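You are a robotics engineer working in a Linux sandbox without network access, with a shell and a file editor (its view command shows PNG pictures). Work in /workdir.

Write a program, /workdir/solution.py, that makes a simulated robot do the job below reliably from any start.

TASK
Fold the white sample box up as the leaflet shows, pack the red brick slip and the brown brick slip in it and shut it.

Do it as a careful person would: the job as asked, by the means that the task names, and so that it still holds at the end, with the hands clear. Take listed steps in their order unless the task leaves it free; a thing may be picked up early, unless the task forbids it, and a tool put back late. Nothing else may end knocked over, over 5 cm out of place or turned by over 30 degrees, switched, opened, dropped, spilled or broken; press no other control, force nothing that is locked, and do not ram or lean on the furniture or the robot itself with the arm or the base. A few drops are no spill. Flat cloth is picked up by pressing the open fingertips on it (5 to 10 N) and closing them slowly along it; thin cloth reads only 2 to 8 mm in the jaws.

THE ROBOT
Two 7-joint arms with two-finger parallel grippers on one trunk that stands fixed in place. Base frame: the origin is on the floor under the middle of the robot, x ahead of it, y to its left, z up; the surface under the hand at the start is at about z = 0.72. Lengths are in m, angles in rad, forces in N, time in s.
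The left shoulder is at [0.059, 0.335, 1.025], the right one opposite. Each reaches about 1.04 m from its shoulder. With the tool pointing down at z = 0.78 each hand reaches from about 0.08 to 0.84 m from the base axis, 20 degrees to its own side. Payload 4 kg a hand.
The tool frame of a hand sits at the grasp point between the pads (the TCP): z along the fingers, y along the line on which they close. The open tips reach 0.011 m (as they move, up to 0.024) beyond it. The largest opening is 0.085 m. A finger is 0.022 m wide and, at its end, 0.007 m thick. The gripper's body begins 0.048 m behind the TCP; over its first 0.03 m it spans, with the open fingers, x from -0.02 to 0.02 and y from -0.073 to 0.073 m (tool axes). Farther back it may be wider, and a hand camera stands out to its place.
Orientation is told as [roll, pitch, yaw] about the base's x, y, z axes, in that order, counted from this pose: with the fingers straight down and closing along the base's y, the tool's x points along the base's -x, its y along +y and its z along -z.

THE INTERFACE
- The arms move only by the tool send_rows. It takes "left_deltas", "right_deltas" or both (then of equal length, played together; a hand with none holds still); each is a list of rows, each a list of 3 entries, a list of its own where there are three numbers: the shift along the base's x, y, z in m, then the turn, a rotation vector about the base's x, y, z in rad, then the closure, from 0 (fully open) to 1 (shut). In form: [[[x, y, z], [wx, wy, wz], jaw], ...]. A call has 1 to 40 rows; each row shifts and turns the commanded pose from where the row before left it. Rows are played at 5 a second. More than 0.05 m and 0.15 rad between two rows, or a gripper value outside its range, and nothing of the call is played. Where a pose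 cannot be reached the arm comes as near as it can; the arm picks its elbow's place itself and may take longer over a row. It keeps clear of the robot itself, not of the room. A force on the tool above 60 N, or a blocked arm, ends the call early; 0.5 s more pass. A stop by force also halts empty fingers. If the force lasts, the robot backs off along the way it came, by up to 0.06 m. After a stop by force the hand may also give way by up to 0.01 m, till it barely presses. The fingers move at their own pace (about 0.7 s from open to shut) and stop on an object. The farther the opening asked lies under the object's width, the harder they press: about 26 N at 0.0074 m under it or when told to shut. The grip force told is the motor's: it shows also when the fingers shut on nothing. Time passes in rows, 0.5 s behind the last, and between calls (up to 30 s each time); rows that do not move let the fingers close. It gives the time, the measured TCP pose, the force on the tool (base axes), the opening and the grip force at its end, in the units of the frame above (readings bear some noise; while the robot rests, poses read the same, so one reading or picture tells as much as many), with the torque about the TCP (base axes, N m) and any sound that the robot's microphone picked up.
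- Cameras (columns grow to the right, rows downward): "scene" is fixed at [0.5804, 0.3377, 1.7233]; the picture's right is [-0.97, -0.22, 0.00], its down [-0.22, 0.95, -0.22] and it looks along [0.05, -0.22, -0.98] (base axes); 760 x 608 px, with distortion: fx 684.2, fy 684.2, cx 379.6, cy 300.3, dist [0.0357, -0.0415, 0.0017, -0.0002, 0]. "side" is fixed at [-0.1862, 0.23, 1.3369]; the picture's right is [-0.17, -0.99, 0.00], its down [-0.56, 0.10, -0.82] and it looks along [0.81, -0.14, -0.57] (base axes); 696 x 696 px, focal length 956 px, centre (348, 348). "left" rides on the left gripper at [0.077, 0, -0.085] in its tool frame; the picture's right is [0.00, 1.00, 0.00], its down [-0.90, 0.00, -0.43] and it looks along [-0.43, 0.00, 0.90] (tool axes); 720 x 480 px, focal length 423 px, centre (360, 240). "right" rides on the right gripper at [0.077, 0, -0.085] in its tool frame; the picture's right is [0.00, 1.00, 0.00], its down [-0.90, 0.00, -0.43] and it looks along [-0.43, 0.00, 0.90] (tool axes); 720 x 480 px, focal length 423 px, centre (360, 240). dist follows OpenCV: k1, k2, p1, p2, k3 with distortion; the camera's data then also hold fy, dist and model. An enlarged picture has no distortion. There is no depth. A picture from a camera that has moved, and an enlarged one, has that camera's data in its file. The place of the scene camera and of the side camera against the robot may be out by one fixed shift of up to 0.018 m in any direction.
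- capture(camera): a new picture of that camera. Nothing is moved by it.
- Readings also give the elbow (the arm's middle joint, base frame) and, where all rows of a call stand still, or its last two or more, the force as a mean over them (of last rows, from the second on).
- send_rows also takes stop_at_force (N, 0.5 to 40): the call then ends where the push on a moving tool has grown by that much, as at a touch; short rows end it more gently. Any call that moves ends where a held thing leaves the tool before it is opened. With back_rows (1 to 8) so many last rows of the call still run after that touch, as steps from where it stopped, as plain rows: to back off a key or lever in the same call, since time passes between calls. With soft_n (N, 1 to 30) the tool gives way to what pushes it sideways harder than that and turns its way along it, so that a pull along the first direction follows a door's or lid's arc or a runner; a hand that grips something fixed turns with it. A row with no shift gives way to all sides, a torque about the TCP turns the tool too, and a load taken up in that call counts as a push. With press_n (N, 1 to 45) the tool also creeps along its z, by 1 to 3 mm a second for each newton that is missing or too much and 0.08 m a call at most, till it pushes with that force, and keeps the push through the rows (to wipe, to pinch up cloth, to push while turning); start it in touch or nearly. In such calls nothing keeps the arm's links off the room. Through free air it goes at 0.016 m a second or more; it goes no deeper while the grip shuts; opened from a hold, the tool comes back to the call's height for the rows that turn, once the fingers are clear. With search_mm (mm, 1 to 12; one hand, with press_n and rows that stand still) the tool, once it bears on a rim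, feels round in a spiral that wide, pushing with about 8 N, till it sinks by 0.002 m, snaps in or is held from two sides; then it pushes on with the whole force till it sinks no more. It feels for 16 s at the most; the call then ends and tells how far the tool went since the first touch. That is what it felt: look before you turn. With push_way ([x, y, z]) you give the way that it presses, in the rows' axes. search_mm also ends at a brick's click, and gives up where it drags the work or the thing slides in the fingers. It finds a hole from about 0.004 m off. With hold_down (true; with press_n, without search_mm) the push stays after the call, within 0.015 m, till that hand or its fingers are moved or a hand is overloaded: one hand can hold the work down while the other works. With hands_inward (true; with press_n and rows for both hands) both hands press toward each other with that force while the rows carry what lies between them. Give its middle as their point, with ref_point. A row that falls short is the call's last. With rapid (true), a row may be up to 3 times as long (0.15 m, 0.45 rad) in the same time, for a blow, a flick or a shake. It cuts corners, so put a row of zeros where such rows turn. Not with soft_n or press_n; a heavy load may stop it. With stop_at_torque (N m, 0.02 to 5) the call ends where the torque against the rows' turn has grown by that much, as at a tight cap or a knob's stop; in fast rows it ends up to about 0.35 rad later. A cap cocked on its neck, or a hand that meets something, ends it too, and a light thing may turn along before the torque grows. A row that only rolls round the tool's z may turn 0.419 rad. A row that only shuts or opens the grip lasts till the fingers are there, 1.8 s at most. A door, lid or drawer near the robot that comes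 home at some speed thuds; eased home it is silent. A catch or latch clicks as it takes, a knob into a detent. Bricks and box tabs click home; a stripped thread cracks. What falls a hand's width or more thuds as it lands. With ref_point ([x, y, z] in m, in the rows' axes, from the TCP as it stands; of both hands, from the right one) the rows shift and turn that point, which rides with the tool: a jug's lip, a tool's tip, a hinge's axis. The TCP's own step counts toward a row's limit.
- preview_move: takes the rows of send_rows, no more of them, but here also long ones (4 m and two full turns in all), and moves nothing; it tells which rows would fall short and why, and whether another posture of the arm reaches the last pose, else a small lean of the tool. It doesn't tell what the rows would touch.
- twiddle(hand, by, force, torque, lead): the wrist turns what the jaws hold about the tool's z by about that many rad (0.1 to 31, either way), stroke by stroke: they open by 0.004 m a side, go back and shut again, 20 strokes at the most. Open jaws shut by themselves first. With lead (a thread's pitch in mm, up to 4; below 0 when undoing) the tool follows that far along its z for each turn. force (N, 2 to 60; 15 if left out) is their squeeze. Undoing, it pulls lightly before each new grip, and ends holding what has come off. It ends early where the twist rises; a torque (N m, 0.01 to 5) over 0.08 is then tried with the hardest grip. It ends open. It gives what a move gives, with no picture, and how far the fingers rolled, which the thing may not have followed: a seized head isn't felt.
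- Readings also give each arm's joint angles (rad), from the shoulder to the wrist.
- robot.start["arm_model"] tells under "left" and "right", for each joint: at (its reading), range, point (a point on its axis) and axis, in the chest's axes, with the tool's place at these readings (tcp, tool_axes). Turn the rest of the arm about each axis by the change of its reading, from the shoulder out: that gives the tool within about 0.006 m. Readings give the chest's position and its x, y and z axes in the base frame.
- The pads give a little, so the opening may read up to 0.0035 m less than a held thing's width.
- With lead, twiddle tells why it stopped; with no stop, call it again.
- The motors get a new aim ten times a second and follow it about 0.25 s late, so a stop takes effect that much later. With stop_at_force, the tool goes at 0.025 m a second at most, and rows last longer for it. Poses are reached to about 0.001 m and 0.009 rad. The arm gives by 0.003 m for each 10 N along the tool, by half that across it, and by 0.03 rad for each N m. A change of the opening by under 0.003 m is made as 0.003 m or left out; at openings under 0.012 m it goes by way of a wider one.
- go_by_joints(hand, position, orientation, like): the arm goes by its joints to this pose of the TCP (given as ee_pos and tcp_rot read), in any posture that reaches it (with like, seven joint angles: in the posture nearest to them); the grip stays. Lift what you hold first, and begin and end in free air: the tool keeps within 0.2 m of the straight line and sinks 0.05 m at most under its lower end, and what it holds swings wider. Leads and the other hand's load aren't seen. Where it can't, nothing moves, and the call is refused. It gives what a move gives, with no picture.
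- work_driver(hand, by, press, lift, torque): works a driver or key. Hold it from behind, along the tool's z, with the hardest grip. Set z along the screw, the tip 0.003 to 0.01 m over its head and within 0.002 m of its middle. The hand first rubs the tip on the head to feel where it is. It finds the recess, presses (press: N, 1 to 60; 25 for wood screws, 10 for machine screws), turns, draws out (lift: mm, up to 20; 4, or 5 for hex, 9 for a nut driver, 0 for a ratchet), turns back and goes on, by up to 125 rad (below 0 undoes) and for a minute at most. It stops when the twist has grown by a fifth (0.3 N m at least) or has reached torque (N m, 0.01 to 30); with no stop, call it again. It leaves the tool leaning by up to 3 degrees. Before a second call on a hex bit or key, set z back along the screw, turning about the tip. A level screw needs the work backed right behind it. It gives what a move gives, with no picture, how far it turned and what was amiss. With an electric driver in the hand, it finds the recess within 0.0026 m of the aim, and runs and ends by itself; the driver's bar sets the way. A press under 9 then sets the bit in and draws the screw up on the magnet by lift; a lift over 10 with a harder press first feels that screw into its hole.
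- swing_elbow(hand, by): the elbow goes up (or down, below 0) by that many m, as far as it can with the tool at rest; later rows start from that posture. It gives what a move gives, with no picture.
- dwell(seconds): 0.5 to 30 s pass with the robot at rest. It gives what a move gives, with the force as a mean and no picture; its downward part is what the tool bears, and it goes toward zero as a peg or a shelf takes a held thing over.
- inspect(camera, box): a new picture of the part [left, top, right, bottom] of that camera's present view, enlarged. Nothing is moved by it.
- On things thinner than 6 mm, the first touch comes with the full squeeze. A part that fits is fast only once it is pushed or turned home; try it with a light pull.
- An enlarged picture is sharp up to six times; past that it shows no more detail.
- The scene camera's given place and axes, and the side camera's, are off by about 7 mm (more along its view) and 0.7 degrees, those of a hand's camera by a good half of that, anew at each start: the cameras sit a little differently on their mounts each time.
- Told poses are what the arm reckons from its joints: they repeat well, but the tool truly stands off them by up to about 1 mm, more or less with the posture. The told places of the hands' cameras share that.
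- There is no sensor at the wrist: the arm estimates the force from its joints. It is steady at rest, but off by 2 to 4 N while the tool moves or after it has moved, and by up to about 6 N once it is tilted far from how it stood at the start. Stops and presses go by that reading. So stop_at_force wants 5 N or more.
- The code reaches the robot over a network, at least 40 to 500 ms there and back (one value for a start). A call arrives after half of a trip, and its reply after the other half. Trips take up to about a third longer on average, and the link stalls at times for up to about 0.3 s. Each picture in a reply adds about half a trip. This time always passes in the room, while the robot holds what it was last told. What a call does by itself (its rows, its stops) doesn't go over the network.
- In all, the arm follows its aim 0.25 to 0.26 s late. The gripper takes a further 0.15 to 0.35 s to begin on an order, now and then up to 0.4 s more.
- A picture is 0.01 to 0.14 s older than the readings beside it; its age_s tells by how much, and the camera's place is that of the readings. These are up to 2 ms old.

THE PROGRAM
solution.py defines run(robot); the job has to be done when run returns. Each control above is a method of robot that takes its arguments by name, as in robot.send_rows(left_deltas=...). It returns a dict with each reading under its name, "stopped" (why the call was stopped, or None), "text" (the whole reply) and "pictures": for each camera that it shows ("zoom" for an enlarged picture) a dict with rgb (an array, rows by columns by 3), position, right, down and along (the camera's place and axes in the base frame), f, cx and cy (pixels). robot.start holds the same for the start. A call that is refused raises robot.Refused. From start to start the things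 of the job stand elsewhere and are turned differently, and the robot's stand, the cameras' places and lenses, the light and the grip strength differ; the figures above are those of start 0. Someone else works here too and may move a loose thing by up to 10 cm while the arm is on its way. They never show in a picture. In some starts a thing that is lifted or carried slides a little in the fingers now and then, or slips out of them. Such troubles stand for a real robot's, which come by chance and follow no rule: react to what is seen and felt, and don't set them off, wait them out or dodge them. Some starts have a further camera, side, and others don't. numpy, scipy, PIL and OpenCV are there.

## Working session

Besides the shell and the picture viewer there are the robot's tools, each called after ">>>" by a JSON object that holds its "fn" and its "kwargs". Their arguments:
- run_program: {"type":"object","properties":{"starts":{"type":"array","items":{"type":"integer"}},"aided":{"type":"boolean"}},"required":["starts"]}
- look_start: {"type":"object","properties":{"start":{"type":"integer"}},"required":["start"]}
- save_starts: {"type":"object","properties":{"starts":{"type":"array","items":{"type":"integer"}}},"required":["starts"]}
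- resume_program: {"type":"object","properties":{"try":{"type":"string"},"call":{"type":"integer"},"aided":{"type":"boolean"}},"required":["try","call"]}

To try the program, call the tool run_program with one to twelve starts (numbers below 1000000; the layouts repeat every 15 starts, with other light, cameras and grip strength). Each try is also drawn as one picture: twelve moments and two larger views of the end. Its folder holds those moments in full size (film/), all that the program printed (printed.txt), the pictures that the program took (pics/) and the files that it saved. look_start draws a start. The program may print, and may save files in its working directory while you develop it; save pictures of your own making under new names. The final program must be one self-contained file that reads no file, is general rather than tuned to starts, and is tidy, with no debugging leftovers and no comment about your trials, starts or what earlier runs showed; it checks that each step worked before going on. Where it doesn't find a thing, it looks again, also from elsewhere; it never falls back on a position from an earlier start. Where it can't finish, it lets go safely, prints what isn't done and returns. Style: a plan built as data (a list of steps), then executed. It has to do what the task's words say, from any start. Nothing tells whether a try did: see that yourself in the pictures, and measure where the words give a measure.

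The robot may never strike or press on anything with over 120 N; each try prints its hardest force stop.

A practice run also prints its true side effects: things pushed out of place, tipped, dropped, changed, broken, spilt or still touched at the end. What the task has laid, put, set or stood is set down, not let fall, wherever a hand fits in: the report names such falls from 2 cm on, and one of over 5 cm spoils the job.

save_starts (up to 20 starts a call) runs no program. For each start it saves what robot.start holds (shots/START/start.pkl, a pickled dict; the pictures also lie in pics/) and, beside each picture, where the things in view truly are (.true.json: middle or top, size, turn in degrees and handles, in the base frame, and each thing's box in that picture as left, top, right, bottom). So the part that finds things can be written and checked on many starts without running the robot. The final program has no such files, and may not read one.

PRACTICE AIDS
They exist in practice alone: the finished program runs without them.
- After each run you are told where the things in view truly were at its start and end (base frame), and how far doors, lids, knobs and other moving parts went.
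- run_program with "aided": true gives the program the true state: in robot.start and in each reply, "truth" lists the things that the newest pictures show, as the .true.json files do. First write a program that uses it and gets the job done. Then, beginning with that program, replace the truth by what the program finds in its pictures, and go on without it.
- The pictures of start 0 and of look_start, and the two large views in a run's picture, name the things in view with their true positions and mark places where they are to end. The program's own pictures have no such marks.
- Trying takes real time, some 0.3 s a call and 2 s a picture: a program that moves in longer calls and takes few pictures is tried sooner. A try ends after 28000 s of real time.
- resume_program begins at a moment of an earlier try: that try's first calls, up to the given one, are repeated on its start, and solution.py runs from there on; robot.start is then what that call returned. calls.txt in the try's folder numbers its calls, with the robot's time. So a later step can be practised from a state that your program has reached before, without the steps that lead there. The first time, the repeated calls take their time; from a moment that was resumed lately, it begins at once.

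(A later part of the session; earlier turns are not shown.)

```bash
cd /workdir; sed -n 266,446p dev/job.py
```

```text
        spots = [[box.at(x * 60, -70.5, z) for z in (43.5, 65)] + [box.at(x * 130, -30, 130)] * 2 for x in (-1, 1)]
        hand, way, (press, *_) = self.share(work, spots, [], holds=self.wall_presses())
        spots = [box.at(x, y, CARD) for x in (-15, 0, 15) for y in (25, 45)]
        flat_front = box.folded({"front wall": 0, "wall top": 0, "inner wall": 0})
        _, _, (hold,) = self.share(way[None], spots, [flat_front], hands=[hand])
        holder, stance = other(hand), way[0] - poses(np.zeros(7), *squeeze[-1])

        def strokes(stages):
            return [self.pushing(hand, poses(stance, *stage), box.way(0, *stage[4:])) for stage in stages]

        self.take_hold(hand, strokes(scoop)[0], hold, -38 * UP)
        arms.move({hand: strokes(scoop[1:])}, step=8)
        self.follow(holder)
        narrowed = [arms.aim[hand]] + strokes(narrow)
        way = [pose for now, then in zip(narrowed, narrowed[1:]) for pose in (jaws_only(now, then[6]), then)]
        arms.move({hand: way}, step=3)
        arms.move({hand: [pose for pose in strokes(roll) for _ in range(2)]}, step=3)
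        if arms.pose(hand)[2] > TABLE + 33 or arms.width(hand) > 39:
            raise Failed("the inner wall has not come down behind the ears")
        self.follow(holder)
        arms.move({hand: [pose for pose in strokes(squeeze) for _ in range(4)]}, step=3)
        self.release(holder)
        grip = arms.aim[hand]
        press = shifted(press, box.way(0, box.local(arms.pose(hand)[:3])[1] - arms.width(hand) / 2 + 75.5))
        self.travel({holder: shifted(press, 10 * UP)}, TABLE + 70)
        arms.clicks = 0
        arms.move({holder: [press] + [self.pushing(holder, press, box.way(0, 7, -44))] * 2}, step=5)
        for _ in range(4):
            arms.move({hand: [self.pushing(hand, shifted(grip, UP * (lowest(grip) - 10)), -22 * UP)] * 2}, step=4)
            arms.move({hand: [arms.pose(hand)] + [gapped(arms.pose(hand), 17)] * 5}, step=8)
            if arms.clicks >= 2:
                break
            arms.move({hand: [gapped(grip, 17)] + [grip] * 5}, step=8)
        grip = arms.pose(hand)
        opened = gapped(grip, 26 if arms.clicks else 70)
        # Where the hand can lean inward, it centres the wall in its jaws and then presses the wall's inner edge level.
        top = gapped(grip, 0) + np.r_[box.way(0, 0.5), box.way(0, 9)[:2], 0, 0]
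        top[2] = TABLE + WALL_EDGE[1] + lowest(top) - 1
        levelling = arms.clicks and posture(hand, top)[1] > 1
        arms.move({holder: [shifted(press, 15 * UP)] + [shifted(press, 45 * UP)] * 6,
                   hand: [grip] * 2 + [gapped(grip, 0) if levelling else opened] * 5}, step=15)
        arms.move({hand: [opened] * 5 + [shifted(opened, 45 * UP)]}, step=15)
        if not arms.clicks:
            raise Failed("the tabs did not click home")
        box.angles.update({"left side": 88, "right side": 88, "left front ear": 90, "right front ear": 90,
                           "front wall": 89, "wall top": 80, "inner wall": 99})
        if levelling:
            above = shifted(top, 22 * UP)
            arms.move({hand: [above] * 4 + [top] + [self.pushing(hand, top, -36 * UP)] * 3 + [top, above]}, step=8)

    # -- moving things

    def slide(self, point, shift, force):
        """Presses a finger on a thing and draws it along the table."""
        presses = stances([(0, 0), (-15, 0), (-28, 0)], range(0, 360, 30))
        presses[:, :3] = [point + lowest(press) * UP for press in presses]
        hand, (press, end) = self.choose(np.stack([presses, presses + np.r_[shift, 0, 0, 0, 0]], 1), [self.box])
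        self.approach({hand: shifted(press, HOVER * UP)}, [press, end])
        push = self.pushing(hand, end, force * (0.3 * unit(shift) - UP))
        way = [press, self.pushing(hand, press, -force * UP), push, push, end, shifted(end, HOVER * UP)]
        self.arms.move({hand: way}, step=6)

    def around(self, colour):
        """Points of all that stands up beside a slip."""
        return np.vstack([self.box.standing()] + [slip.edges() for name, slip in self.slips.items() if name != colour])

    def ways_to_carry(self, slip, goal, around):
        """Rows of poses that take a slip to a goal, low over the table, by the best grips that have room."""
        line = np.linspace(slip.origin, goal.origin, 13)
        near = distances(around[:, :2], line[:, :2]) < 56 + np.linalg.norm(line[1] - line[0])
        line[:, 2] = np.where(near, around[:, 2:], TABLE + CARD).max(0, initial=TABLE + CARD) + 5
        walls = np.vstack([around - UP * down for down in (0, 12, 24)])
        firsts, lasts = (stances([(0, 0)], (thing.yaw, thing.yaw + 180))[:, 5] for thing in (slip, goal))
        for gap, offsets in itertools.product((66, 58), ((0,), (-18, 18))):
            ways = []
            for first, last, tilt, along in itertools.product(firsts, lasts, (0, -8, 8, -16, 16, -24, 24), offsets):
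                yaws = np.interp(range(15), (1, 9), (first, last))
                points = np.vstack([slip.origin, line, goal.origin]) + heading(yaws) * along + UP * abs(tilt) / 5
                way = np.c_[points, heading(yaws)[:, :2] * tilt, yaws, 0 * yaws]
                way[0] = gapped(shifted(way[0], 3.5 * UP), gap)
                if abs(last - first) < 200 and room_from(walls, posture("left", way[0])[0]) > -3:
                    ways.append(way)
            if ways and np.isfinite([self.rate(hand, np.array(ways))[0] for hand in HANDS]).any():
                return ways
        return []

    def free_places(self, colour, reach, twist=0):
        """Places on the table around a slip, its edges at each, and how many mm each lacks of ample room."""
        table, slip = self.table, self.slips[colour]
        places = Grid(slip.origin, reach, reach / 25).points.reshape(-1, 3)
        edges = places[:, None] + Slip(vec(0, 0, 0), slip.yaw + twist).edges()
        inside, clear = (table.read(image, edges).min(1) for image in (table.inside, table.clear))
        free = (inside > 3) & (clear > 32) & (places[:, 1] > -260) & (np.hypot(*places.T[:2]) < EASY_REACH)
        around = np.vstack([self.around(colour), 1e4 * UP])
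        room = distances(edges[free][..., :2], around[:, :2]).min((1, 2), initial=999)
        return places[free], edges[free], np.maximum([12 - inside[free], (45 - clear[free]) / 2, 40 - room], 0).sum(0)

    def draw_clear(self, colour, goal):
        """Slides a slip, past all else, to the nearest place from where a hand can take it to a goal."""
        slip, around = self.slips[colour], self.around(colour)
        in_the_way = around if slip.origin[2] > TABLE + 1 else np.vstack([around, self.box.edges()])
        places, _, lack = self.free_places(colour, 175)
        shifts = (places - slip.origin) * (1, 1, 0)
        for shift in shifts[np.argsort(lack + np.linalg.norm(shifts, axis=1) / 4)[:400:5]]:
            passing = slip.local(in_the_way - np.linspace(0, shift, 12)[:, None])[..., :2]
            room = (abs(passing) - (Slip.LENGTH / 2, Slip.WIDTH / 2)).max(-1).min(-1)
            if room.min() > min(room[0], 5) - 2 and self.ways_to_carry(slip.moved(*shift[:2]), goal, around):
                break
        else:
            raise Failed(f"there is no room to take hold of the {colour} slip")
        self.doubtful.add(colour)
        self.slide(slip.slabs()[0][1] + UP * Slip.HEIGHT / 2, shift, 14)
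        self.slips[colour] = slip.moved(*shift[:2])

    def push_over(self, colour):
        """Pushes a slip that stands on its long edge, or leans on something from there, over onto its face."""
        arms, slip, around = self.arms, self.slips[colour], np.vstack([self.around(colour), 1e4 * vec(1, 0, 0)])
        upright, way = slip.face()[2] < 0.2, unit(slip.face() * (1, 1, 0))
        landings = slip.origin + np.outer((45, -45), way)
        room = np.minimum(distances(landings[:, :2], around[:, :2]).min(1),
                          self.table.read(self.table.inside, landings))
        way = -way if upright and room[1] > room[0] else way
        line = slip.origin + np.outer(np.linspace(((slip.solids()[0] - slip.origin) @ way).min() - 19, 20, 9), way)
        near = distances(line[:, :2], around[:, :2]).min(0) < 17
        line[:, 2] = around[near, 2].max(initial=TABLE + (37 if upright else 24)) + 3.5
        facing = np.degrees(np.arctan2(way[1], way[0]))
        ends = np.pad(line[[0, -1]], ((0, 0), (0, 4)))
        hand, (start, end) = self.choose(stances([(0, 0)], (facing, facing + 180))[:, None] + ends)
        self.travel({hand: shifted(start, 60 * UP), other(hand): self.aside(other(hand), [start, end])})
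        arms.lower(hand, start)
        arms.move({hand: [placed(end, (*end[:2], arms.pose(hand)[2] + 1))]}, step=5, stop_at_force=14)
        arms.move({hand: [shifted(arms.aim[hand], 50 * UP - 8 * way)]}, step=15)
        self.slips[colour] = Slip(slip.origin + 25 * way, slip.yaw)

    def make_sure(self, colour):
        """Finds a slip; if it may have tipped, looks at it from both hands and lays it so that the jaws can take it."""
        self.seek_slip(colour)
        for _ in range(4 * (colour in self.doubtful)):
            near = self.slips.pop(colour)
            slip = self.slips[colour] = find_tilted_slip(self.overlook(near.edges(), 150), colour, near.origin)
            if abs(slip.face() @ slip.way(0, 1)) < 0.2:
                return self.doubtful.discard(colour)
            self.push_over(colour)

    def grasp(self, colour, goal):
        """Takes hold of a slip; gives the hand, and its way to another slip, which is only thought of."""
        arms = self.arms
        for _ in range(5):
            self.make_sure(colour)
            slip = self.slips[colour]
            ways = self.ways_to_carry(slip, goal, self.around(colour))
            if not ways:
                self.draw_clear(colour, goal)
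                continue
            hand, way = self.choose(np.array(ways))
            self.travel({hand: shifted(way[0], 90 * UP), other(hand): self.aside(other(hand), way)})
            score, seen = find_slip(self.view(hand), colour, slip, 60)
            twist = wrap(2 * (seen.yaw - slip.yaw)) / 2
            if score > 0.5 and (np.linalg.norm(seen.origin - slip.origin) > 10 or abs(twist) > 8):
                self.slips[colour] = seen
                continue
            del self.slips[colour]
            self.doubtful.add(colour)
            if score > 0.5:
                pick = swung(shifted(way[0], seen.origin - slip.origin), seen.origin, turn(UP, twist))
                arms.move({hand: [shifted(pick, UP * (seen.solids()[0][:, 2].max() + 5 - pick[2]).clip(28, 80))]})
                if arms.lower(hand, pick) < 6:
                    arms.move({hand: [gapped(shifted(pick, -3 * UP), 0)] * 2}, insist=0)
                    if abs(arms.width(hand) - Slip.WIDTH) < 4:
                        return hand, np.array([arms.aim[hand], *way[1:]])
                self.let_go()
        raise Failed(f"the jaws could not get hold of the {colour} slip")

    def carry(self, colour, goal, opened):
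        """Sets a slip down at a goal; where that is not free, or not where it was, the slip goes back."""
        arms = self.arms
        hand, (pick, *over, put) = self.grasp(colour, goal)
        arms.move({hand: [placed(pick, (*pick[:2], over[0][2]))] + over}, step=25, insist=0)
        moved = self.has_moved([self.view(hand), self.view("scene")])
        if abs(arms.width(hand) - Slip.WIDTH) > 4:
            raise Failed(f"the {colour} slip has left the jaws")
```

```bash
cd /workdir; cat dev/eyes.py; cat dev/steps.py
```

```text
# ---------------------------------------------------------------- getting about

HOVER = 12.0
CLEAR = 80.0
ROOM = 20.0
MOST_OFFSET = 31.0
MIDDLE, RIGHTMOST = 80.0, -450.0
NOTHING = np.zeros((0, 3))
WAITING = {"left": [(480, 580, 1020), (450, 440, 920), (370, 420, 880)],
           "right": [(490, -290, 1010), (390, -310, 900), (400, -340, 820)]}


def lowest(pose):
    return -tip_corners(pose)[:, 2].min()


class Mover:
    """Chooses postures and ways for the hands among the things that are known."""

    def __init__(self, robot):
        self.arms = Arms(robot)
        self.box, self.goal, self.table, self.slips = None, None, None, {}
        self.tried, self.chosen, self.cramped = [], None, False

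    def room_from_things(self, balls):
        room = balls[..., 1] - RIGHTMOST
        if self.table and self.table.leaflet:
            room = np.minimum(room, self.table.leaflet.distance(balls))
        return (room - RADII).min(-1)

    def rate(self, hand, poses, edges=NOTHING, skip=0):
        """Cost of each row of poses for a hand (infinite where it can't be), and the balls that it fills."""
        balls, ease = posture(hand, poses)
        raised = poses + np.outer(poses[..., 2] < TABLE + 70, np.r_[80 * UP, 0, 0, 0, 0]).reshape(poses.shape)
        ease = np.minimum(ease, posture(hand, raised)[1] + 4).min(1)
        room = np.minimum(self.room_from_things(balls).min(1), room_from(edges, balls, skip).min(1) + 4)
        turning = abs(poses[:, 0, 5] - self.arms.aim[hand][5])
        cost = turning / 200 - np.minimum(ease, 15) / 10 - np.minimum(room, 20) / 10
        for tried_by, yaw in self.tried:
            cost += 1.2 * (tried_by == hand) * (abs(poses[:, 0, 5] - yaw) < 45)
        return np.where((ease > 0) & (room > 5), cost, np.inf), balls

    def choose(self, work, shapes=()):
        """Chooses the hand, and the row of poses, for work that takes one hand."""
        edges = np.vstack([shape.standing() for shape in shapes] + [NOTHING])
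        costs = [self.rate(hand, work, edges, 8)[0] + np.linalg.norm(work[..., 3:5], axis=-1).mean(1) / 6
                 + abs(np.diff(work[..., 5])).sum(1) / 200
                 + np.maximum(side_of(hand) * (MIDDLE - work[..., 1]) - 160, 0).max(1) / 40 for hand in HANDS]
        if not np.isfinite(costs).any():
            raise Failed("no hand can get there")
        hand, row = np.unravel_index(np.argmin(costs), np.shape(costs))
        self.chosen = HANDS[hand], work[row, 0, 5]
        return HANDS[hand], work[row]

    def share(self, work, spots, shapes, lean=(0, 0, 0), holds=None, hands=HANDS):
        """Chooses which hand works and which holds, and how each leans.

        work: rows of poses, any one of which would do the work; spots: where the other hand may press.
        """
        edges = np.vstack([shape.standing() for shape in shapes] + [NOTHING])
        if holds is None:
            holds = stances(leans_around((0, 12, 22, 32, 42)), np.arange(0, 360, 30))
            holds = holds[abs((holds[:, 3:5] * heading(holds[:, 5] + 90)[:, :2]).sum(1)) < 17]
            holds[:, 2] = [lowest(pose) for pose in holds]
        spots = np.reshape(spots, (len(spots), -1, 3))
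        holds = np.vstack([holds.reshape(len(holds), -1, 7) + np.pad(spot, ((0, 0), (0, 4))) for spot in spots])
        best = (np.inf,)
        for hand in hands:
            work_cost, work_balls = self.rate(hand, work, edges, 8)
            work_cost += np.linalg.norm(work[:, 0, 3:5] - lean[:2], axis=1) / 10
            hold_cost, hold_balls = self.rate(other(hand), holds, edges)
            hold_cost += (holds[:, 0, 3:5] ** 2).sum(1) / 700
            usable = np.argsort(hold_cost)[:min(np.isfinite(hold_cost).sum(), 3000 if self.cramped else 600)]
            for rank, i in enumerate(np.argsort(work_cost)):
                if not len(usable) or work_cost[i] + hold_cost[usable[0]] - 4 >= best[0] or rank > 30 and best[1:]:
                    break
                room = room_between(hold_balls[usable], work_balls[i]).min(1)
                apart = (work_balls[i, 0, :, 1] - hold_balls[usable, 0, :, 1]) * side_of(hand)
                crossed = np.maximum(100 - apart[:, WRIST_BALL], 0) + np.maximum(-apart[:, 0], 0)
                tight = np.maximum(30 - room, 0) ** 2 / 50
                cost = work_cost[i] + hold_cost[usable] - np.minimum(room, 36) / 9 + tight + crossed / 40
                cost[(room < 12) | (apart[:, WRIST_BALL] < 0)] = np.inf
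                if cost.min() < best[0]:
                    best = cost.min(), hand, work[i], holds[usable[cost.argmin()]]
        self.cramped = len(best) == 1
        if self.cramped:
            raise Failed("the hands find no room")
        self.chosen = best[1], best[2][0, 5]
        return best[1:]

    def room_along(self, ways, start):
        """The least room that the hands have on their ways, from each other and from things."""
        poses = self.arms.samples(start, ways, 25.0)
        balls, room = {}, 999.0
        for hand in HANDS:
            balls[hand], ease = posture(hand, poses[hand])
            room = min(room, self.room_from_things(balls[hand]).min() + 10, 3 * (ease.min() - min(ease[0], 0)) + 45)
        return min(room, room_between(*balls.values()).min()), len(poses["left"])

    def travel(self, goals, level=None):
        """Takes one hand or both up, over and down to their goals by the shortest way that is free."""
        level = level or max(TABLE + CLEAR, self.box.edges()[:, 2].max() + 30)
        self.arms.raise_elbows(goals)
        self.arms.settle(*goals)
        now = {hand: self.arms.pose(hand) for hand in HANDS}
        random = np.random.default_rng(0)

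        def raised(poses):
            lift = max(level - min(poses[hand][2] for hand in goals), 0)
            return {**now, **{h: shifted(poses[h], UP * np.clip(level + 70 - poses[h][2], 0, lift)) for h in goals}}

        first, last, end = raised(now), raised(goals), {**now, **goals}

        def via(hand, share, swerve):
            pose = first[hand] + (last[hand] - first[hand]) * share
            pose[3:5] *= random.choice([0.0, 1.0])
            return shifted(pose, swerve)

        def detours():
            yield []
            for hand in goals:
                yield [{**first, hand: last[hand]}]
            for count in range(400):
                size, stops = min(60 + 2 * count, 260), 1 + count % 3
                swerves = {h: size * random.random() * random.uniform((-1, 0, 0), (0.3, 1, 0.7)) * (1, side_of(h), 1)
                           for h in HANDS}
                shares = {h: np.sort(np.clip(random.uniform(-0.5, 1.5, stops), 0, 1)) for h in goals}
                yield [{**now, **{h: via(h, shares[h][i], swerves[h]) for h in goals}} for i in range(stops)]

        def room_at(poses):
            return self.room_along({hand: [poses[hand]] for hand in HANDS}, poses)[0]

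        best = (np.inf, -1.0, None)
        wanted = min([ROOM] + [room_at(poses) - 2 for poses in (now, first, last, end)])
        for count, stages in enumerate(detours()):
            ways = {h: [stage[h] for stage in [first] + stages + [last, end]] for h in HANDS}
            room, rows = self.room_along(ways, now)
            best = min(best, (rows + 4 * max(wanted - room, 0), room, ways), key=lambda option: option[0])
            if best[1] >= wanted and not 2 < count < 60:
                break
        _, room, ways = best
        if room < min(0, room_at(now) - 2):
            raise Failed("the hands find no free way")
        self.arms.move({hand: ways[hand] for hand in goals}, step=48)
        self.arms.raise_elbows(goals)

    def upright(self, hand, point):
        """The pose at a point that asks the least turning of an idle hand."""
        line = point - SHOULDERS[hand]
        ahead = np.degrees(np.arctan2(line[1], line[0]))
        return np.r_[point, 0, 0, np.clip(self.arms.aim[hand][5], ahead - 130, ahead + 130), 0]

    def aside(self, hand, way):
        """Where a hand waits while the other goes along a way."""
        poses = np.array([self.upright(hand, vec(*place)) for place in WAITING[hand]])[:, None]
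        cost, balls = self.rate(hand, poses)
        room = room_between(balls, posture(other(hand), np.reshape(way, (-1, 7)))[0]).min(1)
        return poses[np.argmin(cost - np.minimum(room, 80) / 10), 0]

    def unwind(self):
        """Brings an arm whose shoulder or wrist has turned over back into its usual posture."""
        for hand in HANDS:
            joints = np.degrees(self.arms.reply[hand + "_joint angles"])
            if min(joints[1], joints[5]) < 0 or abs(joints[2]) > 75:
                self.travel({h: self.upright(h, vec(520, MIDDLE + 300 * side_of(h), 1070)) for h in HANDS})
                self.arms.straighten(hand)


# ---------------------------------------------------------------- keeping track of things

class Watcher(Mover):
    """Finds the things, and keeps what is known of them up to date."""

    def __init__(self, robot):
        super().__init__(robot)
        self.cameras = {name: Camera((0.4, 4) if name in HANDS else (0.7, 14)) for name in robot.start["pictures"]}
        self.views, self.doubtful = [], set()

    def view(self, name):
        picture = self.arms.robot.capture(camera=name)["pictures"][name]
        view = View(self.cameras[name], picture, self.arms.balls(name))
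        if view.camera.hues is None:
            guess_hues(view)
        return view

    def wide_views(self):
        """Views of the whole table, one after the other for as long as more are asked for."""
        level = None if self.table else 1010
        for name in ("scene", "side", "scene"):
            if name in self.cameras:
                self.travel({hand: self.upright(hand, vec(*WAITING[hand][0])) for hand in HANDS}, level)
                yield self.view(name)
        self.travel({hand: vec(560, 40 + 130 * side_of(hand), 1030, 0, 0, 0, 0) for hand in HANDS}, level)
        yield from map(self.view, HANDS)

    def overlook(self, points, height=210.0, turned=False):
        """Views of these points from both hands, side by side above them."""
        goals, (x, y, _) = {}, points.mean(0)
        height = max(TABLE + height, self.box.edges()[:, 2].max() + 50)
        for hand in HANDS:
            side = side_of(hand)
            yaws = [yaw for yaw in range(-180, 181, 30) if side * heading(yaw)[1] > -0.6]
            poses = vec(*[(x + ahead, y + 125 * side, height + more, 0, 0, yaw, 0)
                          for ahead in range(-270, 121, 30) for more in (0, 90) for yaw in yaws])
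            cost = self.rate(hand, poses[:, None])[0] + (poses[:, 2] - height) / 20 - 8 * in_sight(poses, points)
            cost += turned * np.maximum(130 - abs(wrap(poses[:, 5] - self.arms.aim[hand][5])), 0) / 4
            if not np.isfinite(cost).any():
                raise Failed("the hands cannot get above the box")
            goals[hand] = poses[cost.argmin()]
        self.travel(goals)
        return [self.view(hand) for hand in HANDS]

    def survey(self):
        """Finds the flat box, the table and the slips, and learns from far and near views how the cameras sit."""
        for camera in self.cameras.values():
            camera.error = np.zeros(6)
        for wide in self.wide_views():
            score, rough = find_box(wide, Box(vec(550, 50, TABLE), 0), 350, range(-180, 180, 6))
            if score > 0.3:
                break
        else:
            raise Failed("the flat box is nowhere to be seen")
        learn_hues(wide, rough)
        self.box, self.table = rough, Table(wide, rough)
        border = np.vstack([rough.outline(name) for name in PANELS if name not in ("floor", "lid")])
        views = self.overlook(border, 235)
        _, box = max((find_box(view, rough, 130, range(-30, 31, 6)) for view in views), key=lambda found: found[0])
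        for view in views:
            learn_hues(view, box)
        wide.camera.error[3:] += wide.mount[0] @ (box.origin - rough.origin)
        views += self.overlook(border, 190, turned=True)
        box, *_ = fit(views + [wide], faces, box, (14, 8), {view.camera: None for view in views + [wide]})
        views += self.overlook(border, 60)
        box, good, bad = fit(views + [wide], faces, box, (12, 6, 4, 3), {view.camera: None for view in views + [wide]})
        if good < 1.8 * bad or np.linalg.norm(wide.camera.error[3:]) > 55:
            raise Failed("the views of the box do not agree")
        self.box, self.table = box, Table(wide, box)
        for colour in SLIPS:
            self.spot_slip(colour, [wide], vec(500, 0), 380)

    def spot_slip(self, colour, views, near, reach, roll=0):
        """Looks for a slip around a point; tells whether it was seen."""
        slip = Slip(np.r_[near[:2], TABLE], 0, {"roll": roll})
        score, slip = max((find_slip(view, colour, slip, reach) for view in views), key=lambda found: found[0])
        if score > 0.5:
            on_card = self.box.plain(self.box.local(slip.origin)[:2])
            self.slips[colour] = Slip(slip.origin + UP * CARD * on_card, slip.yaw)
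        return score > 0.5

    def seek_slip(self, colour):
        """Looks all over the table for a slip whose place is not known."""
        for roll in (0, 90):
            sightings = (self.spot_slip(colour, [view], vec(500, 0), 380, roll) for view in self.wide_views())
            if colour in self.slips or any(sightings):
                return
            self.doubtful.add(colour)
        raise Failed(f"the {colour} slip is nowhere to be seen")

    def look(self, way):
        """Measures where the box lies, how far the panels of a way have been folded, and where the slips lie."""
        self.unwind()
        wide_views = self.wide_views()
        for last in (False, False, True):
            shapes = stages(self.box, way)
            points = [shape.outline(name) for shape in (shapes[0], shapes[-1]) for name in way or ["floor"]]
            views = self.overlook(np.vstack(points + [self.box.edges()[::8]]))
            box, good, bad = locate(views, self.box, way)
            in_place = np.linalg.norm(box.origin - self.box.origin) < 6
            if good > max((0.9 if in_place else 1.6) * bad, 40) or last:
                break
            wide = next(wide_views)
            score, rough = max((find_box(wide, shape, 170, range(-48, 49, 6)) for shape in shapes),
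                               key=lambda found: found[0])
            self.box = rough if score > 0.25 else self.box
        if good < max(0.7 * bad, 40):
            raise Failed("the box is nowhere to be seen")
        self.box, self.views = box, views
        for colour in SLIPS:
            self.spot_slip(colour, views, self.slips.get(colour, self.box).origin, 130)

    def has_moved(self, views):
        """Tells whether these views show the box elsewhere than it was seen, and goes by them if so."""
        box, good, bad = locate(views, self.box, {})
        moved = good > max(bad, 40) and np.linalg.norm(box.origin - self.box.origin) > 12
        self.box = box if moved else self.box
        return moved

    def approach(self, goals, way=None):
        """Takes the hands to their goals, and makes sure on the way that the things still lie where they were seen."""
        arms = self.arms
        lift = UP * max(TABLE + 95 - min(pose[2] for pose in goals.values()), 0)
        self.travel({hand: shifted(goals[hand], lift) if hand in goals else self.aside(hand, way) for hand in HANDS})
        if self.has_moved([self.view(hand) for hand in goals]):
            raise Failed("the box no longer lies where it was seen")
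        idle = {hand: arms.force(hand) for hand in goals}
        arms.move({hand: [pose] for hand, pose in goals.items()})
        if any((arms.force(hand) - idle[hand])[2] > 6.5 for hand in goals):
            self.doubtful.update(name for name, slip in self.slips.items()
                                 if any(np.linalg.norm(pose[:2] - slip.origin[:2]) < 150 for pose in goals.values()))
            raise Failed("something lies under the fingers")


# ---------------------------------------------------------------- the plan

def stands(least):
    return lambda job, name: job.box.angles[name] >= least


def front_raised(job):
    angles = job.box.angles
    return angles["wall top"] + angles["inner wall"] >= 60 and angles["front wall"] >= 7


def front_locked(job):
    return job.box.angles["front wall"] >= 80 and job.arms.clicks > 0


def lies_aside(job, colour):
    return job.packed(colour) and np.ptp(np.sign(job.box.local(job.slips[colour].edges())[:, 0])) == 0


def back_creased(job):
    return job.box.angles["back wall"] >= 5


def lid_shut(job):
    return lid_lies_level(job.views, job.box)


def side_way(name):
    """A side that is bent far over presses its ears outward."""
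    return {name: (0, 50, 110), **{name.replace("side", ear): (0, -15, -60) for ear in ("front ear", "back ear")}}


TRIES = 5
FRONT_WAY = {"front wall": (0, 0, 21, 51, 91), "wall top": (0, 6, 6, 33, 82), "inner wall": (0, 75, 75, 75, 100)}
LID_WAY = {"back wall": (0, 15, 50, 90, 92), "lid": (0, 0, 40, 55, 92)}

# What is done, how and to what; the angles that panels take on their way; how to tell that it has worked.
Step = collections.namedtuple("Step", "words action arguments way worked")
PLAN = [
    *[Step(f"fold the {name} up", Job.fold_side, (name,), side_way(name), stands(66))
      for name in ("left side", "right side")],
    *[Step(f"fold the {name} in", Job.fold_ear, (name,), {name: (-80, 130)}, stands(66))
      for name in ("right back ear", "right front ear", "left front ear", "left back ear")],
    Step("crease the front", Job.raise_front, (), FRONT_WAY, front_raised),
    Step("roll the front over the ears and lock it", Job.roll_front, (), FRONT_WAY, front_locked),
    Step("bring the lid within reach", Job.draw_near, (), {}, Job.lies_near),
    *[Step(f"fold the {name} up", Job.fold_lid_flap, (name,), {name: (0, 130)}, stands(least))
      for name, least in (("right lid wing", 76), ("left lid wing", 76), ("lid flap", 48))],
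    Step("pack the red slip", Job.pack, ("red",), {}, Job.packed),
    Step("push the red slip aside", Job.push_aside, ("red",), {}, lies_aside),
    Step("pack the brown slip", Job.pack, ("brown",), {}, Job.packed),
    Step("leave the red slip in the box", Job.pack, ("red",), {}, Job.packed),
    Step("crease the back wall", Job.crease_back, (), LID_WAY, back_creased),
    Step("shut the lid", Job.shut_lid, (), LID_WAY, lid_shut),
]


def attempt(job, words, action, *arguments):
    """Tells whether an action ran to its end; if not, whatever the reason, the hands let go."""
    try:
        action(job, *arguments)
        return True
    except Exception as trouble:
        print(f"{words}: {trouble}")
    try:
        job.let_go()
    except (Failed, job.arms.robot.Refused) as trouble:
        print(f"let go: {trouble}")
    return False


def carry_out(job, step):
    """Tries a step, in another posture each time, till a look shows that it has worked; tells whether it has.

    A fold may have worked though it was cut short; any other step has to run to its end.
    """
    job.tried = []
    for _ in range(TRIES):
        job.chosen = None
        ran = attempt(job, step.words, step.action, *step.arguments)
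        if not any(attempt(job, "look at the box", Job.look, step.way) for _ in range(2)):
            return False
        if (ran or step.way) and step.worked(job, *step.arguments):
            return True
        job.tried += [job.chosen] if job.chosen else []
    return False


def run(robot):
    job, undone = Job(robot), list(PLAN)
    if any(attempt(job, "find the things", Job.survey) for _ in range(TRIES)):
        while undone and carry_out(job, undone[0]):
            undone.pop(0)
    print("Not done: " + "; ".join(step.words for step in undone) if undone else "The box is packed and shut.")
```

```bash
cd /workdir; cat dev/plan.py; cat dev/fuzzb.py; cat dev/fake.py; cat dev/f.sh dev/b.sh dev/e2.py
```

```text
# ---------------------------------------------------------------- room for the arms
# Balls that cover a hand, as x, y, z from the TCP and radius; those off the middle in y move with the jaws.

SHOULDERS = {"left": vec(59, 335, 1025), "right": vec(59, -335, 1025)}
UPPER_ARM, FOREARM, WRIST = 421.0, 314.0, 309.5
FINGER_BALLS = [(0, 4, 12, 12), (0, 6, -6, 13), (0, 16, -26, 17), (0, 34, -44, 17), (0, 48, -62, 17)]
BODY_BALLS = [(0, 0, -62, 30), (0, 0, -95, 44), (0, 0, -135, 46), (0, 0, -180, 48), (0, 0, -225, 48), (0, 0, -268, 50),
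              (0, 0, -310, 54), (80, 0, -90, 27), (55, 0, -108, 18), (56, 26, -165, 26), (56, -26, -165, 26),
              (-50, 0, -105, 22), (-50, 0, -125, 22)]
BALLS = np.array([(x, s * y, z, r) for x, y, z, r in FINGER_BALLS for s in (1, -1)] + BODY_BALLS, float)
SPREAD = np.array([s * k for k in (0.5, 0.5, 0.45, 0.28, 0.12) for s in (1, -1)] + [0] * len(BODY_BALLS))
WRIST_BALL = 2 * len(FINGER_BALLS) + 6
RADII = np.r_[BALLS[:, 3], [50] * 4]


def posture(hand, poses):
    """For each pose: the centres of the balls that cover hand and forearm, and the arm's ease there (below 0: none).

    An arm lacks ease near the ends of its joints, and where the upper arm stands upright or the wrist is straight.
    """
    axes, tcp = tool_axes(poses), tcp_of(poses)
    along = axes[..., 2]
    wrist = tcp - WRIST * along
    line = wrist - SHOULDERS[hand]
    span = np.linalg.norm(line, axis=-1, keepdims=True)
    ahead = np.clip((span ** 2 + UPPER_ARM ** 2 - FOREARM ** 2) / (2 * span), 0, UPPER_ARM)
    rise = unit(UP - unit(line) * unit(line)[..., 2:])
    elbow = SHOULDERS[hand] + unit(line) * ahead + rise * np.sqrt(UPPER_ARM ** 2 - ahead ** 2)
    forearm, knuckle = unit(wrist - elbow), np.cross(unit(line), rise)
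    hinge = np.cross(along, forearm)
    pitch = (hinge * knuckle).sum(-1, keepdims=True)
    bend = np.degrees(np.arctan2(pitch[..., 0], (forearm * along).sum(-1)))
    hinge = hinge * np.sign(pitch) + 0.25 * knuckle
    roll = np.degrees(np.arctan2((hinge * axes[..., 0]).sum(-1), (hinge * axes[..., 1]).sum(-1)))
    twist = poses[..., 5] - np.degrees(np.arctan2(line[..., 1], line[..., 0]))
    stoop = np.degrees(np.arccos(unit(line)[..., 2]) - np.arccos(ahead[..., 0] / UPPER_ARM))
    limits = [(712 - span[..., 0]) / 2, span[..., 0] - 330, 104 - bend, 158 - abs(roll),
              165 - abs(twist), 1.5 * (stoop - 6)]
    ease = np.min(limits + [np.maximum(bend / 1.4, 0.1)], 0)
    local = BALLS[:, :3] + SPREAD[:, None] * vec(0, 1, 0) * poses[..., None, 6:7]
    balls = tcp[..., None, :] + np.einsum("...ij,...kj->...ki", axes, local)
    arm = wrist[..., None, :] + (elbow - wrist)[..., None, :] * vec(0.2, 0.45, 0.7, 1)[:, None]
    return np.concatenate([balls, arm], -2), ease


def distances(a, b):
    """Between all points of a and all of b, over their last but one axes."""
    squares = (a * a).sum(-1)[..., :, None] + (b * b).sum(-1)[..., None, :] - 2 * a @ np.swapaxes(b, -1, -2)
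    return np.sqrt(np.maximum(squares, 0))


def room_between(balls, others):
    return (distances(balls, others) - RADII[:, None] - RADII).min((-1, -2))


def room_from(points, balls, skip=0):
    if not len(points):
        return np.full(balls.shape[:-2], 999.0)
    return (distances(balls[..., skip:, :], points).min(-1) - RADII[skip:]).min(-1)


def in_sight(poses, points):
    """For each pose: the share of the points that the hand's camera has in its picture, clear of the fingers."""
    x, y, z = np.moveaxis((points - tcp_of(poses)[:, None]) @ tool_axes(poses) - (77, 0, -85), -1, 0)
    right, down = abs(y / (0.9 * z - 0.43 * x)), (-0.9 * x - 0.43 * z) / (0.9 * z - 0.43 * x)
    return ((right < 0.8) & (-0.53 < down) & (down < np.where(right > 0.22, 0.25, 0.04))).mean(1)


def stances(leans, yaws, gap=0.0):
    """Poses without a place, for all leans and all yaws and their full turns."""
    yaws = [wrap(yaw) + more for yaw in yaws for more in (-360, 0, 360) if abs(wrap(yaw) + more) < 215]
    return np.array([(0, 0, 0, lean[0], lean[1], yaw, gap) for lean in leans for yaw in yaws], float)


def leans_around(sizes, count=12):
    return [size * heading(a) for size in sizes for a in (np.arange(count) * 360.0 / count if size else [0.0])]
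import sys,time; sys.path.insert(0,'dev'); sys.path.insert(0,'.'); from fake import Fake
import soldev as S, numpy as np
S.OFF=True; V=len(sys.argv)>2
out=[]
S.log=lambda *a:out.append(' '.join(map(str,a)))
class Off(S.Dev):
    def pushing(s,h,p,f): return p
    def view(s,n): return None
    def unwind(s): pass
    def spot_slip(s,c,*a):
        if c not in s.slips: s.slips[c]=S.Slip(s.box.at(*s.was[c][0]),s.was[c][1]+s.box.yaw)
        return True
    def make_sure(s,c): s.doubtful.discard(c)
    def carry(s,c,g,o):
        S.Job.carry(s,c,g,o); s.slips[c]=g; s.was[c]=(s.box.local(g.origin),g.yaw-s.box.yaw)
    def report(s,t): pass
    stat=()
    def draw_clear(s,c,g): o=s.slips[c].origin; S.Job.draw_clear(s,c,g); out.append('!! drew %s %s'%(c,S.r0((s.slips[c].origin-o)[:2])))
    was={}
    def clear_slips(s,zones,boxes):
        before={c:v.origin.copy() for c,v in s.slips.items()}
        left=S.Job.clear_slips(s,zones,boxes)
        for c,v in s.slips.items():
            x,y,_=np.moveaxis(np.concatenate([b.local(v.edges()) for b in boxes],-2),-1,0)
            lee=np.min([np.max([abs(x)-w,f-y,y-b],0) for w,f,b in zones],(0,-1))
            s.stat=list(s.stat)+[(zones is S.LID_ZONES,c,np.linalg.norm(v.origin-before[c])>1,round(float(lee)))]
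        return left
    def share(s,work,spots,shapes,*a,**k):
        try: return S.Dev.share(s,work,spots,shapes,*a,**k)
        except S.Failed:
            import pickle; pickle.dump((s.box,s.table,dict(s.arms.aim),work,spots,shapes,k),open('v/share_%d.pkl'%seed,'wb')); raise
    def travel(s,*a,**k):
        try: S.Job.travel(s,*a,**k)
        except S.Failed:
            out.append('  travel failed %.0f %s %s'%(s.room,{h:S.r0(np.r_[s.box.local(p[:3]),p[3:]]) for h,p in s.arms.aim.items()},{h:S.r0(np.r_[s.box.local(p[:3]),p[3:]]) for h,p in a[0].items()})); raise
        if s.room<10:
            g={**s.arms.aim}; b={h:S.posture(h,g[h]) for h in S.HANDS}
            out.append('  travel room %.0f %s; at end: between %.0f things %s ease %s'%(s.room,sys._getframe(1).f_code.co_name,S.room_between(b['left'][0],b['right'][0]),S.r0([s.room_from_things(b[h][0]) for h in S.HANDS]),S.r0([b[h][1] for h in S.HANDS])))
S.find_slip=lambda v,c,s,r:(1,s); S.lid_lies_level=lambda v,b:True; S.fit=lambda v,f,b,*a,**k:(b,100,0); S.locate=lambda v,b,w:(b,100,0); S.measure=lambda v,b,w:b
def width(s,h):
    f=sys._getframe(1).f_code.co_name
    return 50 if f in('carry','grasp') else 9 if f in('draw_near','roll_front') else 1000*s.reply[h+'_width']
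S.Arms.width=width; S.Arms.raise_elbows=lambda s,h:setattr(OBJ[0],'room',sys._getframe(1).f_locals.get('room',99)); OBJ=[0]
def survey(s):
    import glob,pickle,cv2
    R=np.random.default_rng(seed); t=s.true_box()
    for f in sorted(glob.glob('runs/*_start*/survey.pkl'))[::-1]:
        if int(f.split('start')[1].split('/')[0])%15==n%15 and int(f[5:8])>=59: T=pickle.load(open(f,'rb'))['table']; break
    else:
        v=S.View(s.cameras['scene'],s.robot.start['pictures']['scene'],s.arms.balls('scene')); S.guess_hues(v)
        _,r=S.find_box(v,t,50,range(-6,7,3)); S.learn_hues(v,r); v.camera.error[3:]+=v.mount[0]@(t.origin-r.origin)
        tb=S.Table(v,t); T=dict(inside=tb.inside,clear=tb.clear,leaflet=vars(tb.leaflet))
    yaw=np.clip(t.yaw+R.uniform(-22,22),-104,-12) if seed>=15 else t.yaw; d=yaw-t.yaw; o=S.vec(R.uniform(535,630),R.uniform(10,185),720) if seed>=15 else t.origin; M=S.turn(S.UP,d)
    go=lambda p:o+M@(p-t.origin)
    s.box=S.Box(o,yaw); s.table=tb=S.Table.__new__(S.Table); tb.grid=g=S.Grid(S.vec(600,50),600,3)
    src=np.float32(g.index((g.points-o)@M+t.origin))
    tb.inside,tb.clear=(cv2.remap(np.float32(T[k]),src,None,cv2.INTER_LINEAR,borderValue=0) for k in('inside','clear'))
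    tb.leaflet=S.Leaflet(go(T['leaflet']['origin']),T['leaflet']['yaw']+d)
    next(s.wide_views()); rim=np.vstack([s.box.outline(k) for k in S.PANELS if k not in('floor','lid')]); s.overlook(rim,235); s.overlook(rim,190,True); s.overlook(rim,60)
    for c in('red','brown'):
        b=s.robot.T.get(c+' brick slip',dict(centre=(.47,-.2),yaw=80))
        for k in range(300):
            sl=S.Slip(go(S.vec(1000*b['centre'][0],1000*b['centre'][1],720))+S.vec(*R.uniform(-25-k/5,25+k/5,2),0),R.uniform(-180,180)); e=sl.edges()
            if tb.read(tb.inside,e).min()>8 and tb.leaflet.distance(e).min()>30 and S.distances(e[:,:2],np.vstack([s.box.edges()]+[x.edges() for x in s.slips.values()])[:,:2]).min()>18 and not s.box.plain(s.box.local(sl.origin)[:2]): break
        s.slips[c]=sl
    out.append('  leaf box%s %s %.0f left %.0f slips %s'%(S.r0([*o[:2],yaw]),S.r0(s.box.local(tb.leaflet.origin)[:2]),S.wrap(tb.leaflet.yaw-yaw+90),tb.read(tb.inside,s.box.at(-100,0)[None])[0]+100,[S.r0(x.origin[:2]) for x in s.slips.values()]))
S.Job.survey=survey; S.TRIES=3
S.print=lambda *a:out.append('!! '+' '.join(map(str,a))[-150:])
for seed in eval(sys.argv[1]):
    n=seed%15
    t=time.time(); f=Fake(n); out.clear(); J=OBJ[0]=Off(f); left=S.execute(J,[])
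    for st in S.PLAN:
        if S.execute_steps(J,[st]):
            out.append('!! not done '+st[0])
            J.box.angles.update({k:85 for k in st[3]})
    print(seed,'moves',sum(m for l,c,m,v in J.stat if not l),[(c[0],'M' if m else '-',v) for l,c,m,v in J.stat if l],'STUCK' if any(v<0 for l,c,m,v in J.stat if l) else '',end=' ')
    bad=[l for l in out if l.startswith(('!!','  travel'))]
    if not bad and not V: print(flush=True); continue
    print('\n',seed,'cpu %.0f robot %.0f'%(time.time()-t,f.r['time_s']),'end',S.r0([*J.box.at(0,182)[:2],J.box.yaw]))
    for l in out:
        if V or l.startswith(('!!','  leaf','  travel','  choose make','  choose XX')): print(l,flush=True)
# offline stand-in for the robot: kinematics only, for trying the planner
import pickle, json, glob, numpy as np
from scipy.spatial.transform import Rotation
class Fake:
    hold=0
    class Refused(Exception): pass
    def __init__(s,n):
        s.start=pickle.load(open('/workdir/shots/%d/start.pkl'%n,'rb')); T=[]
        for f in glob.glob('/workdir/shots/%d/pics/*.true.json'%n): t=json.load(open(f)); T+=t if isinstance(t,list) else t['things']
        s.start['truth']=T; s.r={k:v for k,v in s.start.items() if k!='pictures'}; s.r['stopped']=None; s.r['text']='click, click'
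    def capture(s,**k): return s.start
    def send_rows(s,**k):
        s.r=dict(s.r)
        for h in('left','right'):
            for d,w,j in k.get(h+'_deltas',[]):
                s.r[h+'_width']=max(0.085*(1-j),s.hold); assert np.linalg.norm(d)<=0.05 and np.linalg.norm(w)<=0.15,(d,w)
                s.r[h+'_ee_pos']=(np.array(s.r[h+'_ee_pos'])+d).tolist()
                s.r[h+'_tcp_rot']=(Rotation.from_rotvec(w)*Rotation.from_euler('xyz',s.r[h+'_tcp_rot'])).as_euler('xyz').tolist()
        s.r['time_s']+=0.8+0.2*max(len(k.get(h+'_deltas',[])) for h in('left','right'))
        return s.r
#!/bin/sh
cd /workdir; cat dev/head.py dev/core.py dev/model.py dev/plan.py dev/see.py dev/eyes.py dev/job.py dev/steps.py > solution.py; python3 -c "import solution"; wc solution.py; date
#!/bin/sh
cd /workdir; cat dev/core.py dev/model.py dev/plan.py dev/see.py dev/eyes.py dev/job.py dev/steps.py dev/dbg.py dev/truth.py dev/$1.py > solution.py; python3 -c "import ast;ast.parse(open('solution.py').read())"; date
def run(robot):
    J = Dev(robot); print('left:', [s[0] for s in execute(J, PLAN)][:1])
```

```bash
cd /workdir; ls runs | tail -15; ls runs/098_start6016; cat runs/098_start6016/printed.txt; sed -n 205,250p runs/098_start6016/calls.txt | cut -c1-160; cat dev/truth.py; cat dev/dbg.py
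```

```text
097_start5170
097_start5186
097_start5202
097_start5218
097_start5234
098_start6000
098_start6016
098_start6032
098_start6048
098_start6064
098_start6080
098_start6096
098_start6112
098_start6128
098_start6144
calls.txt
film
film.png
pics
printed.txt
solution.py
pack the brown slip: the hands cannot get above the box
pack the brown slip: the hands cannot get above the box
pack the brown slip: the hands cannot get above the box
pack the brown slip: the hands cannot get above the box
pack the brown slip: the hands cannot get above the box
Not done: pack the brown slip; leave the red slip in the box; crease the back wall; shut the lid
205 454.3 s capture
206 454.6 s capture
207 458.9 s send_rows
208 459.1 s capture
209 460.2 s send_rows
210 463.5 s send_rows
211 466.8 s send_rows
212 467.0 s capture
213 467.2 s capture
214 471.7 s send_rows
215 471.9 s capture
216 473.2 s send_rows
217 475.1 s send_rows
218 476.6 s send_rows
219 478.5 s send_rows
220 480.8 s send_rows
221 481.0 s capture
222 482.4 s send_rows
223 485.7 s send_rows
224 485.9 s capture
225 486.1 s capture
226 490.4 s send_rows
227 490.6 s capture
228 492.0 s send_rows
229 496.9 s send_rows
230 497.1 s capture
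231 497.3 s capture
232 501.6 s send_rows
233 501.8 s capture
234 503.2 s send_rows
235 506.5 s send_rows
236 506.6 s capture
237 506.9 s capture
238 511.2 s send_rows
239 511.4 s capture
240 512.8 s send_rows
241 516.1 s send_rows
242 516.3 s capture
243 516.6 s capture
244 520.8 s send_rows
245 521.0 s capture
246 522.5 s send_rows
247 525.8 s send_rows
248 526.0 s capture
249 526.2 s capture

ARM = None
class Dev(Job):
    seen = {}; way = None; shots = None; TRUE = True; verbose = False
    def __init__(s, robot):
        s.robot = robot = Spy(robot); s.data = []
        Job.__init__(s, robot)
        move = s.arms.move
        def logged(ways, *a, **k):
            try: return move(ways, *a, **k)
            finally:
                f = sys._getframe(1); A = s.arms
                if s.box and not OFF and f.f_code.co_name != 'move':
                    B = turn(UP, s.box.yaw)
                    log(' #%d t=%.0f %s:%d' % (s.robot.n, A.reply['time_s'], f.f_code.co_name, f.f_lineno), *['%s%s F%s w%.0f' % (h[0], r0(s.box.local(A.pose(h)[:3])), r0(A.force(h) @ B), A.width(h)) for h in HANDS], 'room %.0f' % f.f_locals['room'] if f.f_code.co_name == 'travel' else '', s.changes())
        s.arms.move = logged
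    last = {}
    def changes(s):
        if 'white sample box' not in s.robot.T: return ''
        t = s.true_box(); now = {**{short(k): v for k, v in t.angles.items() if k in s.robot.T}, 'X': t.origin[0], 'Y': t.origin[1], 'A': t.yaw}
        ch = {k: v for k, v in now.items() if abs(v - s.last.get(k, 0)) > 1.9}; s.last = {**s.last, **ch}
        return ' '.join('%s=%.0f' % kv for kv in ch.items())
    def true_box(s):
        b = s.robot.T['white sample box']
        return Box(vec(1000 * b['centre'][0], 1000 * b['centre'][1], TABLE), b['yaw'], {**(s.box.angles if s.box else {}), **{k: t['now'] for k, t in s.robot.T.items() if k in PANELS}})
    def report(s, tag):
        if 'white sample box' not in s.robot.T: 
            ch = ' '.join('%s=%d' % (short(k), v) for k, v in s.box.angles.items() if abs(v - s.seen.get(k, 0)) > 3); s.seen = dict(s.box.angles)
            return log('%s t=%.0f box%s' % (tag, s.arms.reply['time_s'], r0([*s.box.origin[:2], s.box.yaw])), ch, *['%s%s' % (c, r0([*s.box.local(v.origin)[:2], wrap(v.yaw - s.box.yaw)])) for c, v in s.slips.items()])
        t = s.true_box(); now = {k: round(v) for k, v in t.angles.items()}
        ch = ' '.join('%s=%d%+d' % (short(k), v, round(s.box.angles[k] - v)) for k, v in now.items() if abs(v - s.seen.get(k, 0)) > 2 or abs(s.box.angles[k] - v) > 6); s.seen = {k: v if abs(v - s.seen.get(k, 0)) > 2 else s.seen.get(k, 0) for k, v in now.items()}
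        sl = ['%s%s e%.0f' % (c, r0(s.box.local(v.origin)[:2]), np.linalg.norm(v.origin[:2] - 1000 * vec(*s.robot.T[c + ' brick slip']['centre'][:2]))) for c, v in s.slips.items() if c + ' brick slip' in s.robot.T]
        log('%s t=%.0f box%s err%s %.1f' % (tag, s.arms.reply['time_s'], r0([*t.origin[:2], t.yaw]), r1(t.local(s.box.origin)[:2]), wrap(s.box.yaw - t.yaw)), ch, *sl)
    def view(s, name):
        v = Job.view(s, name)
        if not OFF:
            t = s.true_box() if 'white sample box' in s.robot.T else None
            s.data.append(dict(call=s.robot.n, cam=name, by=[sys._getframe(i).f_code.co_name for i in (1, 2, 3, 4)], balls=s.arms.balls(name), errors={k: (c.error.copy(), c.hues) for k, c in s.cameras.items()},
                               belief=s.box and (s.box.origin.copy(), s.box.yaw, dict(s.box.angles)), truth=t and (t.origin, t.yaw, t.angles), way=s.way,
                               slips={c: s.robot.T.get(c + ' brick slip') for c in SLIPS}))
            pickle.dump(s.data, open('data.pkl', 'wb'))
        return v
    def share(s, *a, **k):
        h, w, hold = Job.share(s, *a, **k)
        log('  share', h, r0(s.box.local(w[0, :3])), r0(w[0, 3:6]), 'hold', r0(s.box.local(hold[0, :3])), r0(hold[0, 3:6]), 'room %.0f' % room_between(posture(h, w)[0], posture(other(h), hold)[0]).min())
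        return h, w, hold
    def choose(s, *a, **k):
        h, w = Job.choose(s, *a, **k); log('  choose', sys._getframe(1).f_code.co_name, h, r0(w[0, :6]), r0(w[-1, :6])); return h, w
_locate = locate
def locate(views, box, way):
    r = _locate(views, box, way); f = sys._getframe(1)
    if not OFF: log(' ~ locate', f.f_code.co_name, 'good %d bad %d shift %.1f' % (r[1], r[2], np.linalg.norm(r[0].origin - box.origin)))
    return r
_look, _survey, _attempt = Watcher.look, Watcher.survey, attempt
def look(s, way): s.way = way; _look(s, way); s.report('LOOK')
def survey(s):
    _survey(s); s.report('SURVEY'); log('  cams', *[k + r1(c.error) for k, c in s.cameras.items()])
    if not OFF: pickle.dump(dict(errors={k: (c.error, c.hues) for k, c in s.cameras.items()}, table={k: (v if k not in ('grid', 'leaflet') else vars(v)) for k, v in vars(s.table).items()}), open('survey.pkl', 'wb'))
def attempt(job, words, action, *a):
    if words != 'look at the box': log('== %s (call %d)' % (words, job.robot.n))
    def traced(*a):
        try: action(*a)
        except Failed: raise
        except Exception:
            import traceback; print('UNEXPECTED', traceback.format_exc()); raise
    return _attempt(job, words, traced, *a)
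def execute_steps(job, plan): return list(itertools.dropwhile(lambda step: carry_out(job, step), plan))
def execute(job, plan): return execute_steps(job, plan) if any(attempt(job, "find the things", Job.survey) for _ in range(TRIES)) else plan
Job.look, Job.survey = look, survey
_print = print
def print(*a, **k):
    if not k and not OFF: _print('!!', *a, file=open('log.txt', 'a'))
    _print(*a, **k)
_tilted = find_tilted_slip
def find_tilted_slip(views, colour, near):
    s = _tilted(views, colour, near); J = sys._getframe(1).f_locals['self']; t = J.robot.T.get(colour + ' brick slip')
    log('  tilted', colour, r0(J.box.local(s.slabs()[0][1])), r0([wrap(s.yaw - J.box.yaw), *s.angles.values()]), t and 'true %s yaw %.0f tilt %s' % (r0(J.box.local(1000 * vec(*t['centre']))), wrap(t['yaw'] - J.box.yaw), t['tilt'])); return s

import pickle, sys
class Spy:
    """dev only: logs every reply, keeps the truth"""
    def __init__(s, robot):
        s.r = robot; s.start = robot.start; s.T = {}; s.Refused = robot.Refused; s.n = 0; s.note(robot.start)
    def note(s, r):
        for t in r.get('truth') or []: s.T[t['name'].replace('white sample box ', '')] = t
    def __getattr__(s, name):
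        def call(**kw):
            r = getattr(s.r, name)(**kw); s.note(r); s.n += 1
            if name == 'send_rows' and not OFF: open('joints.txt', 'a').write(' '.join('%.4f' % v for h in HANDS for k in ('_ee_pos', '_tcp_rot', '_joint angles', '_elbow') for v in r[h + k]) + '\n')
            ex = [l for l in r['text'].split('\n') if l and not l.startswith(('left_', 'right_', 'time_s', 'chest', 'stops so far', 'left joints', 'right joints'))]
            if ex and name not in ('capture', 'inspect') and not OFF: log('  [%d]' % s.n, ' | '.join(ex)[:220])
            return r
        return call
OFF = False
def log(*a):
    if OFF: print(*a)
    else: print(*a, file=open('log.txt', 'a'))
def r0(a): return '[' + ','.join('%.0f' % v for v in a).replace('-0,', '0,') + ']'
def r1(a): return '[' + ','.join('%.1f' % v for v in a) + ']'
def short(k): return ''.join(w[0] for w in k.split()) if k != 'lid' else 'lid'
```

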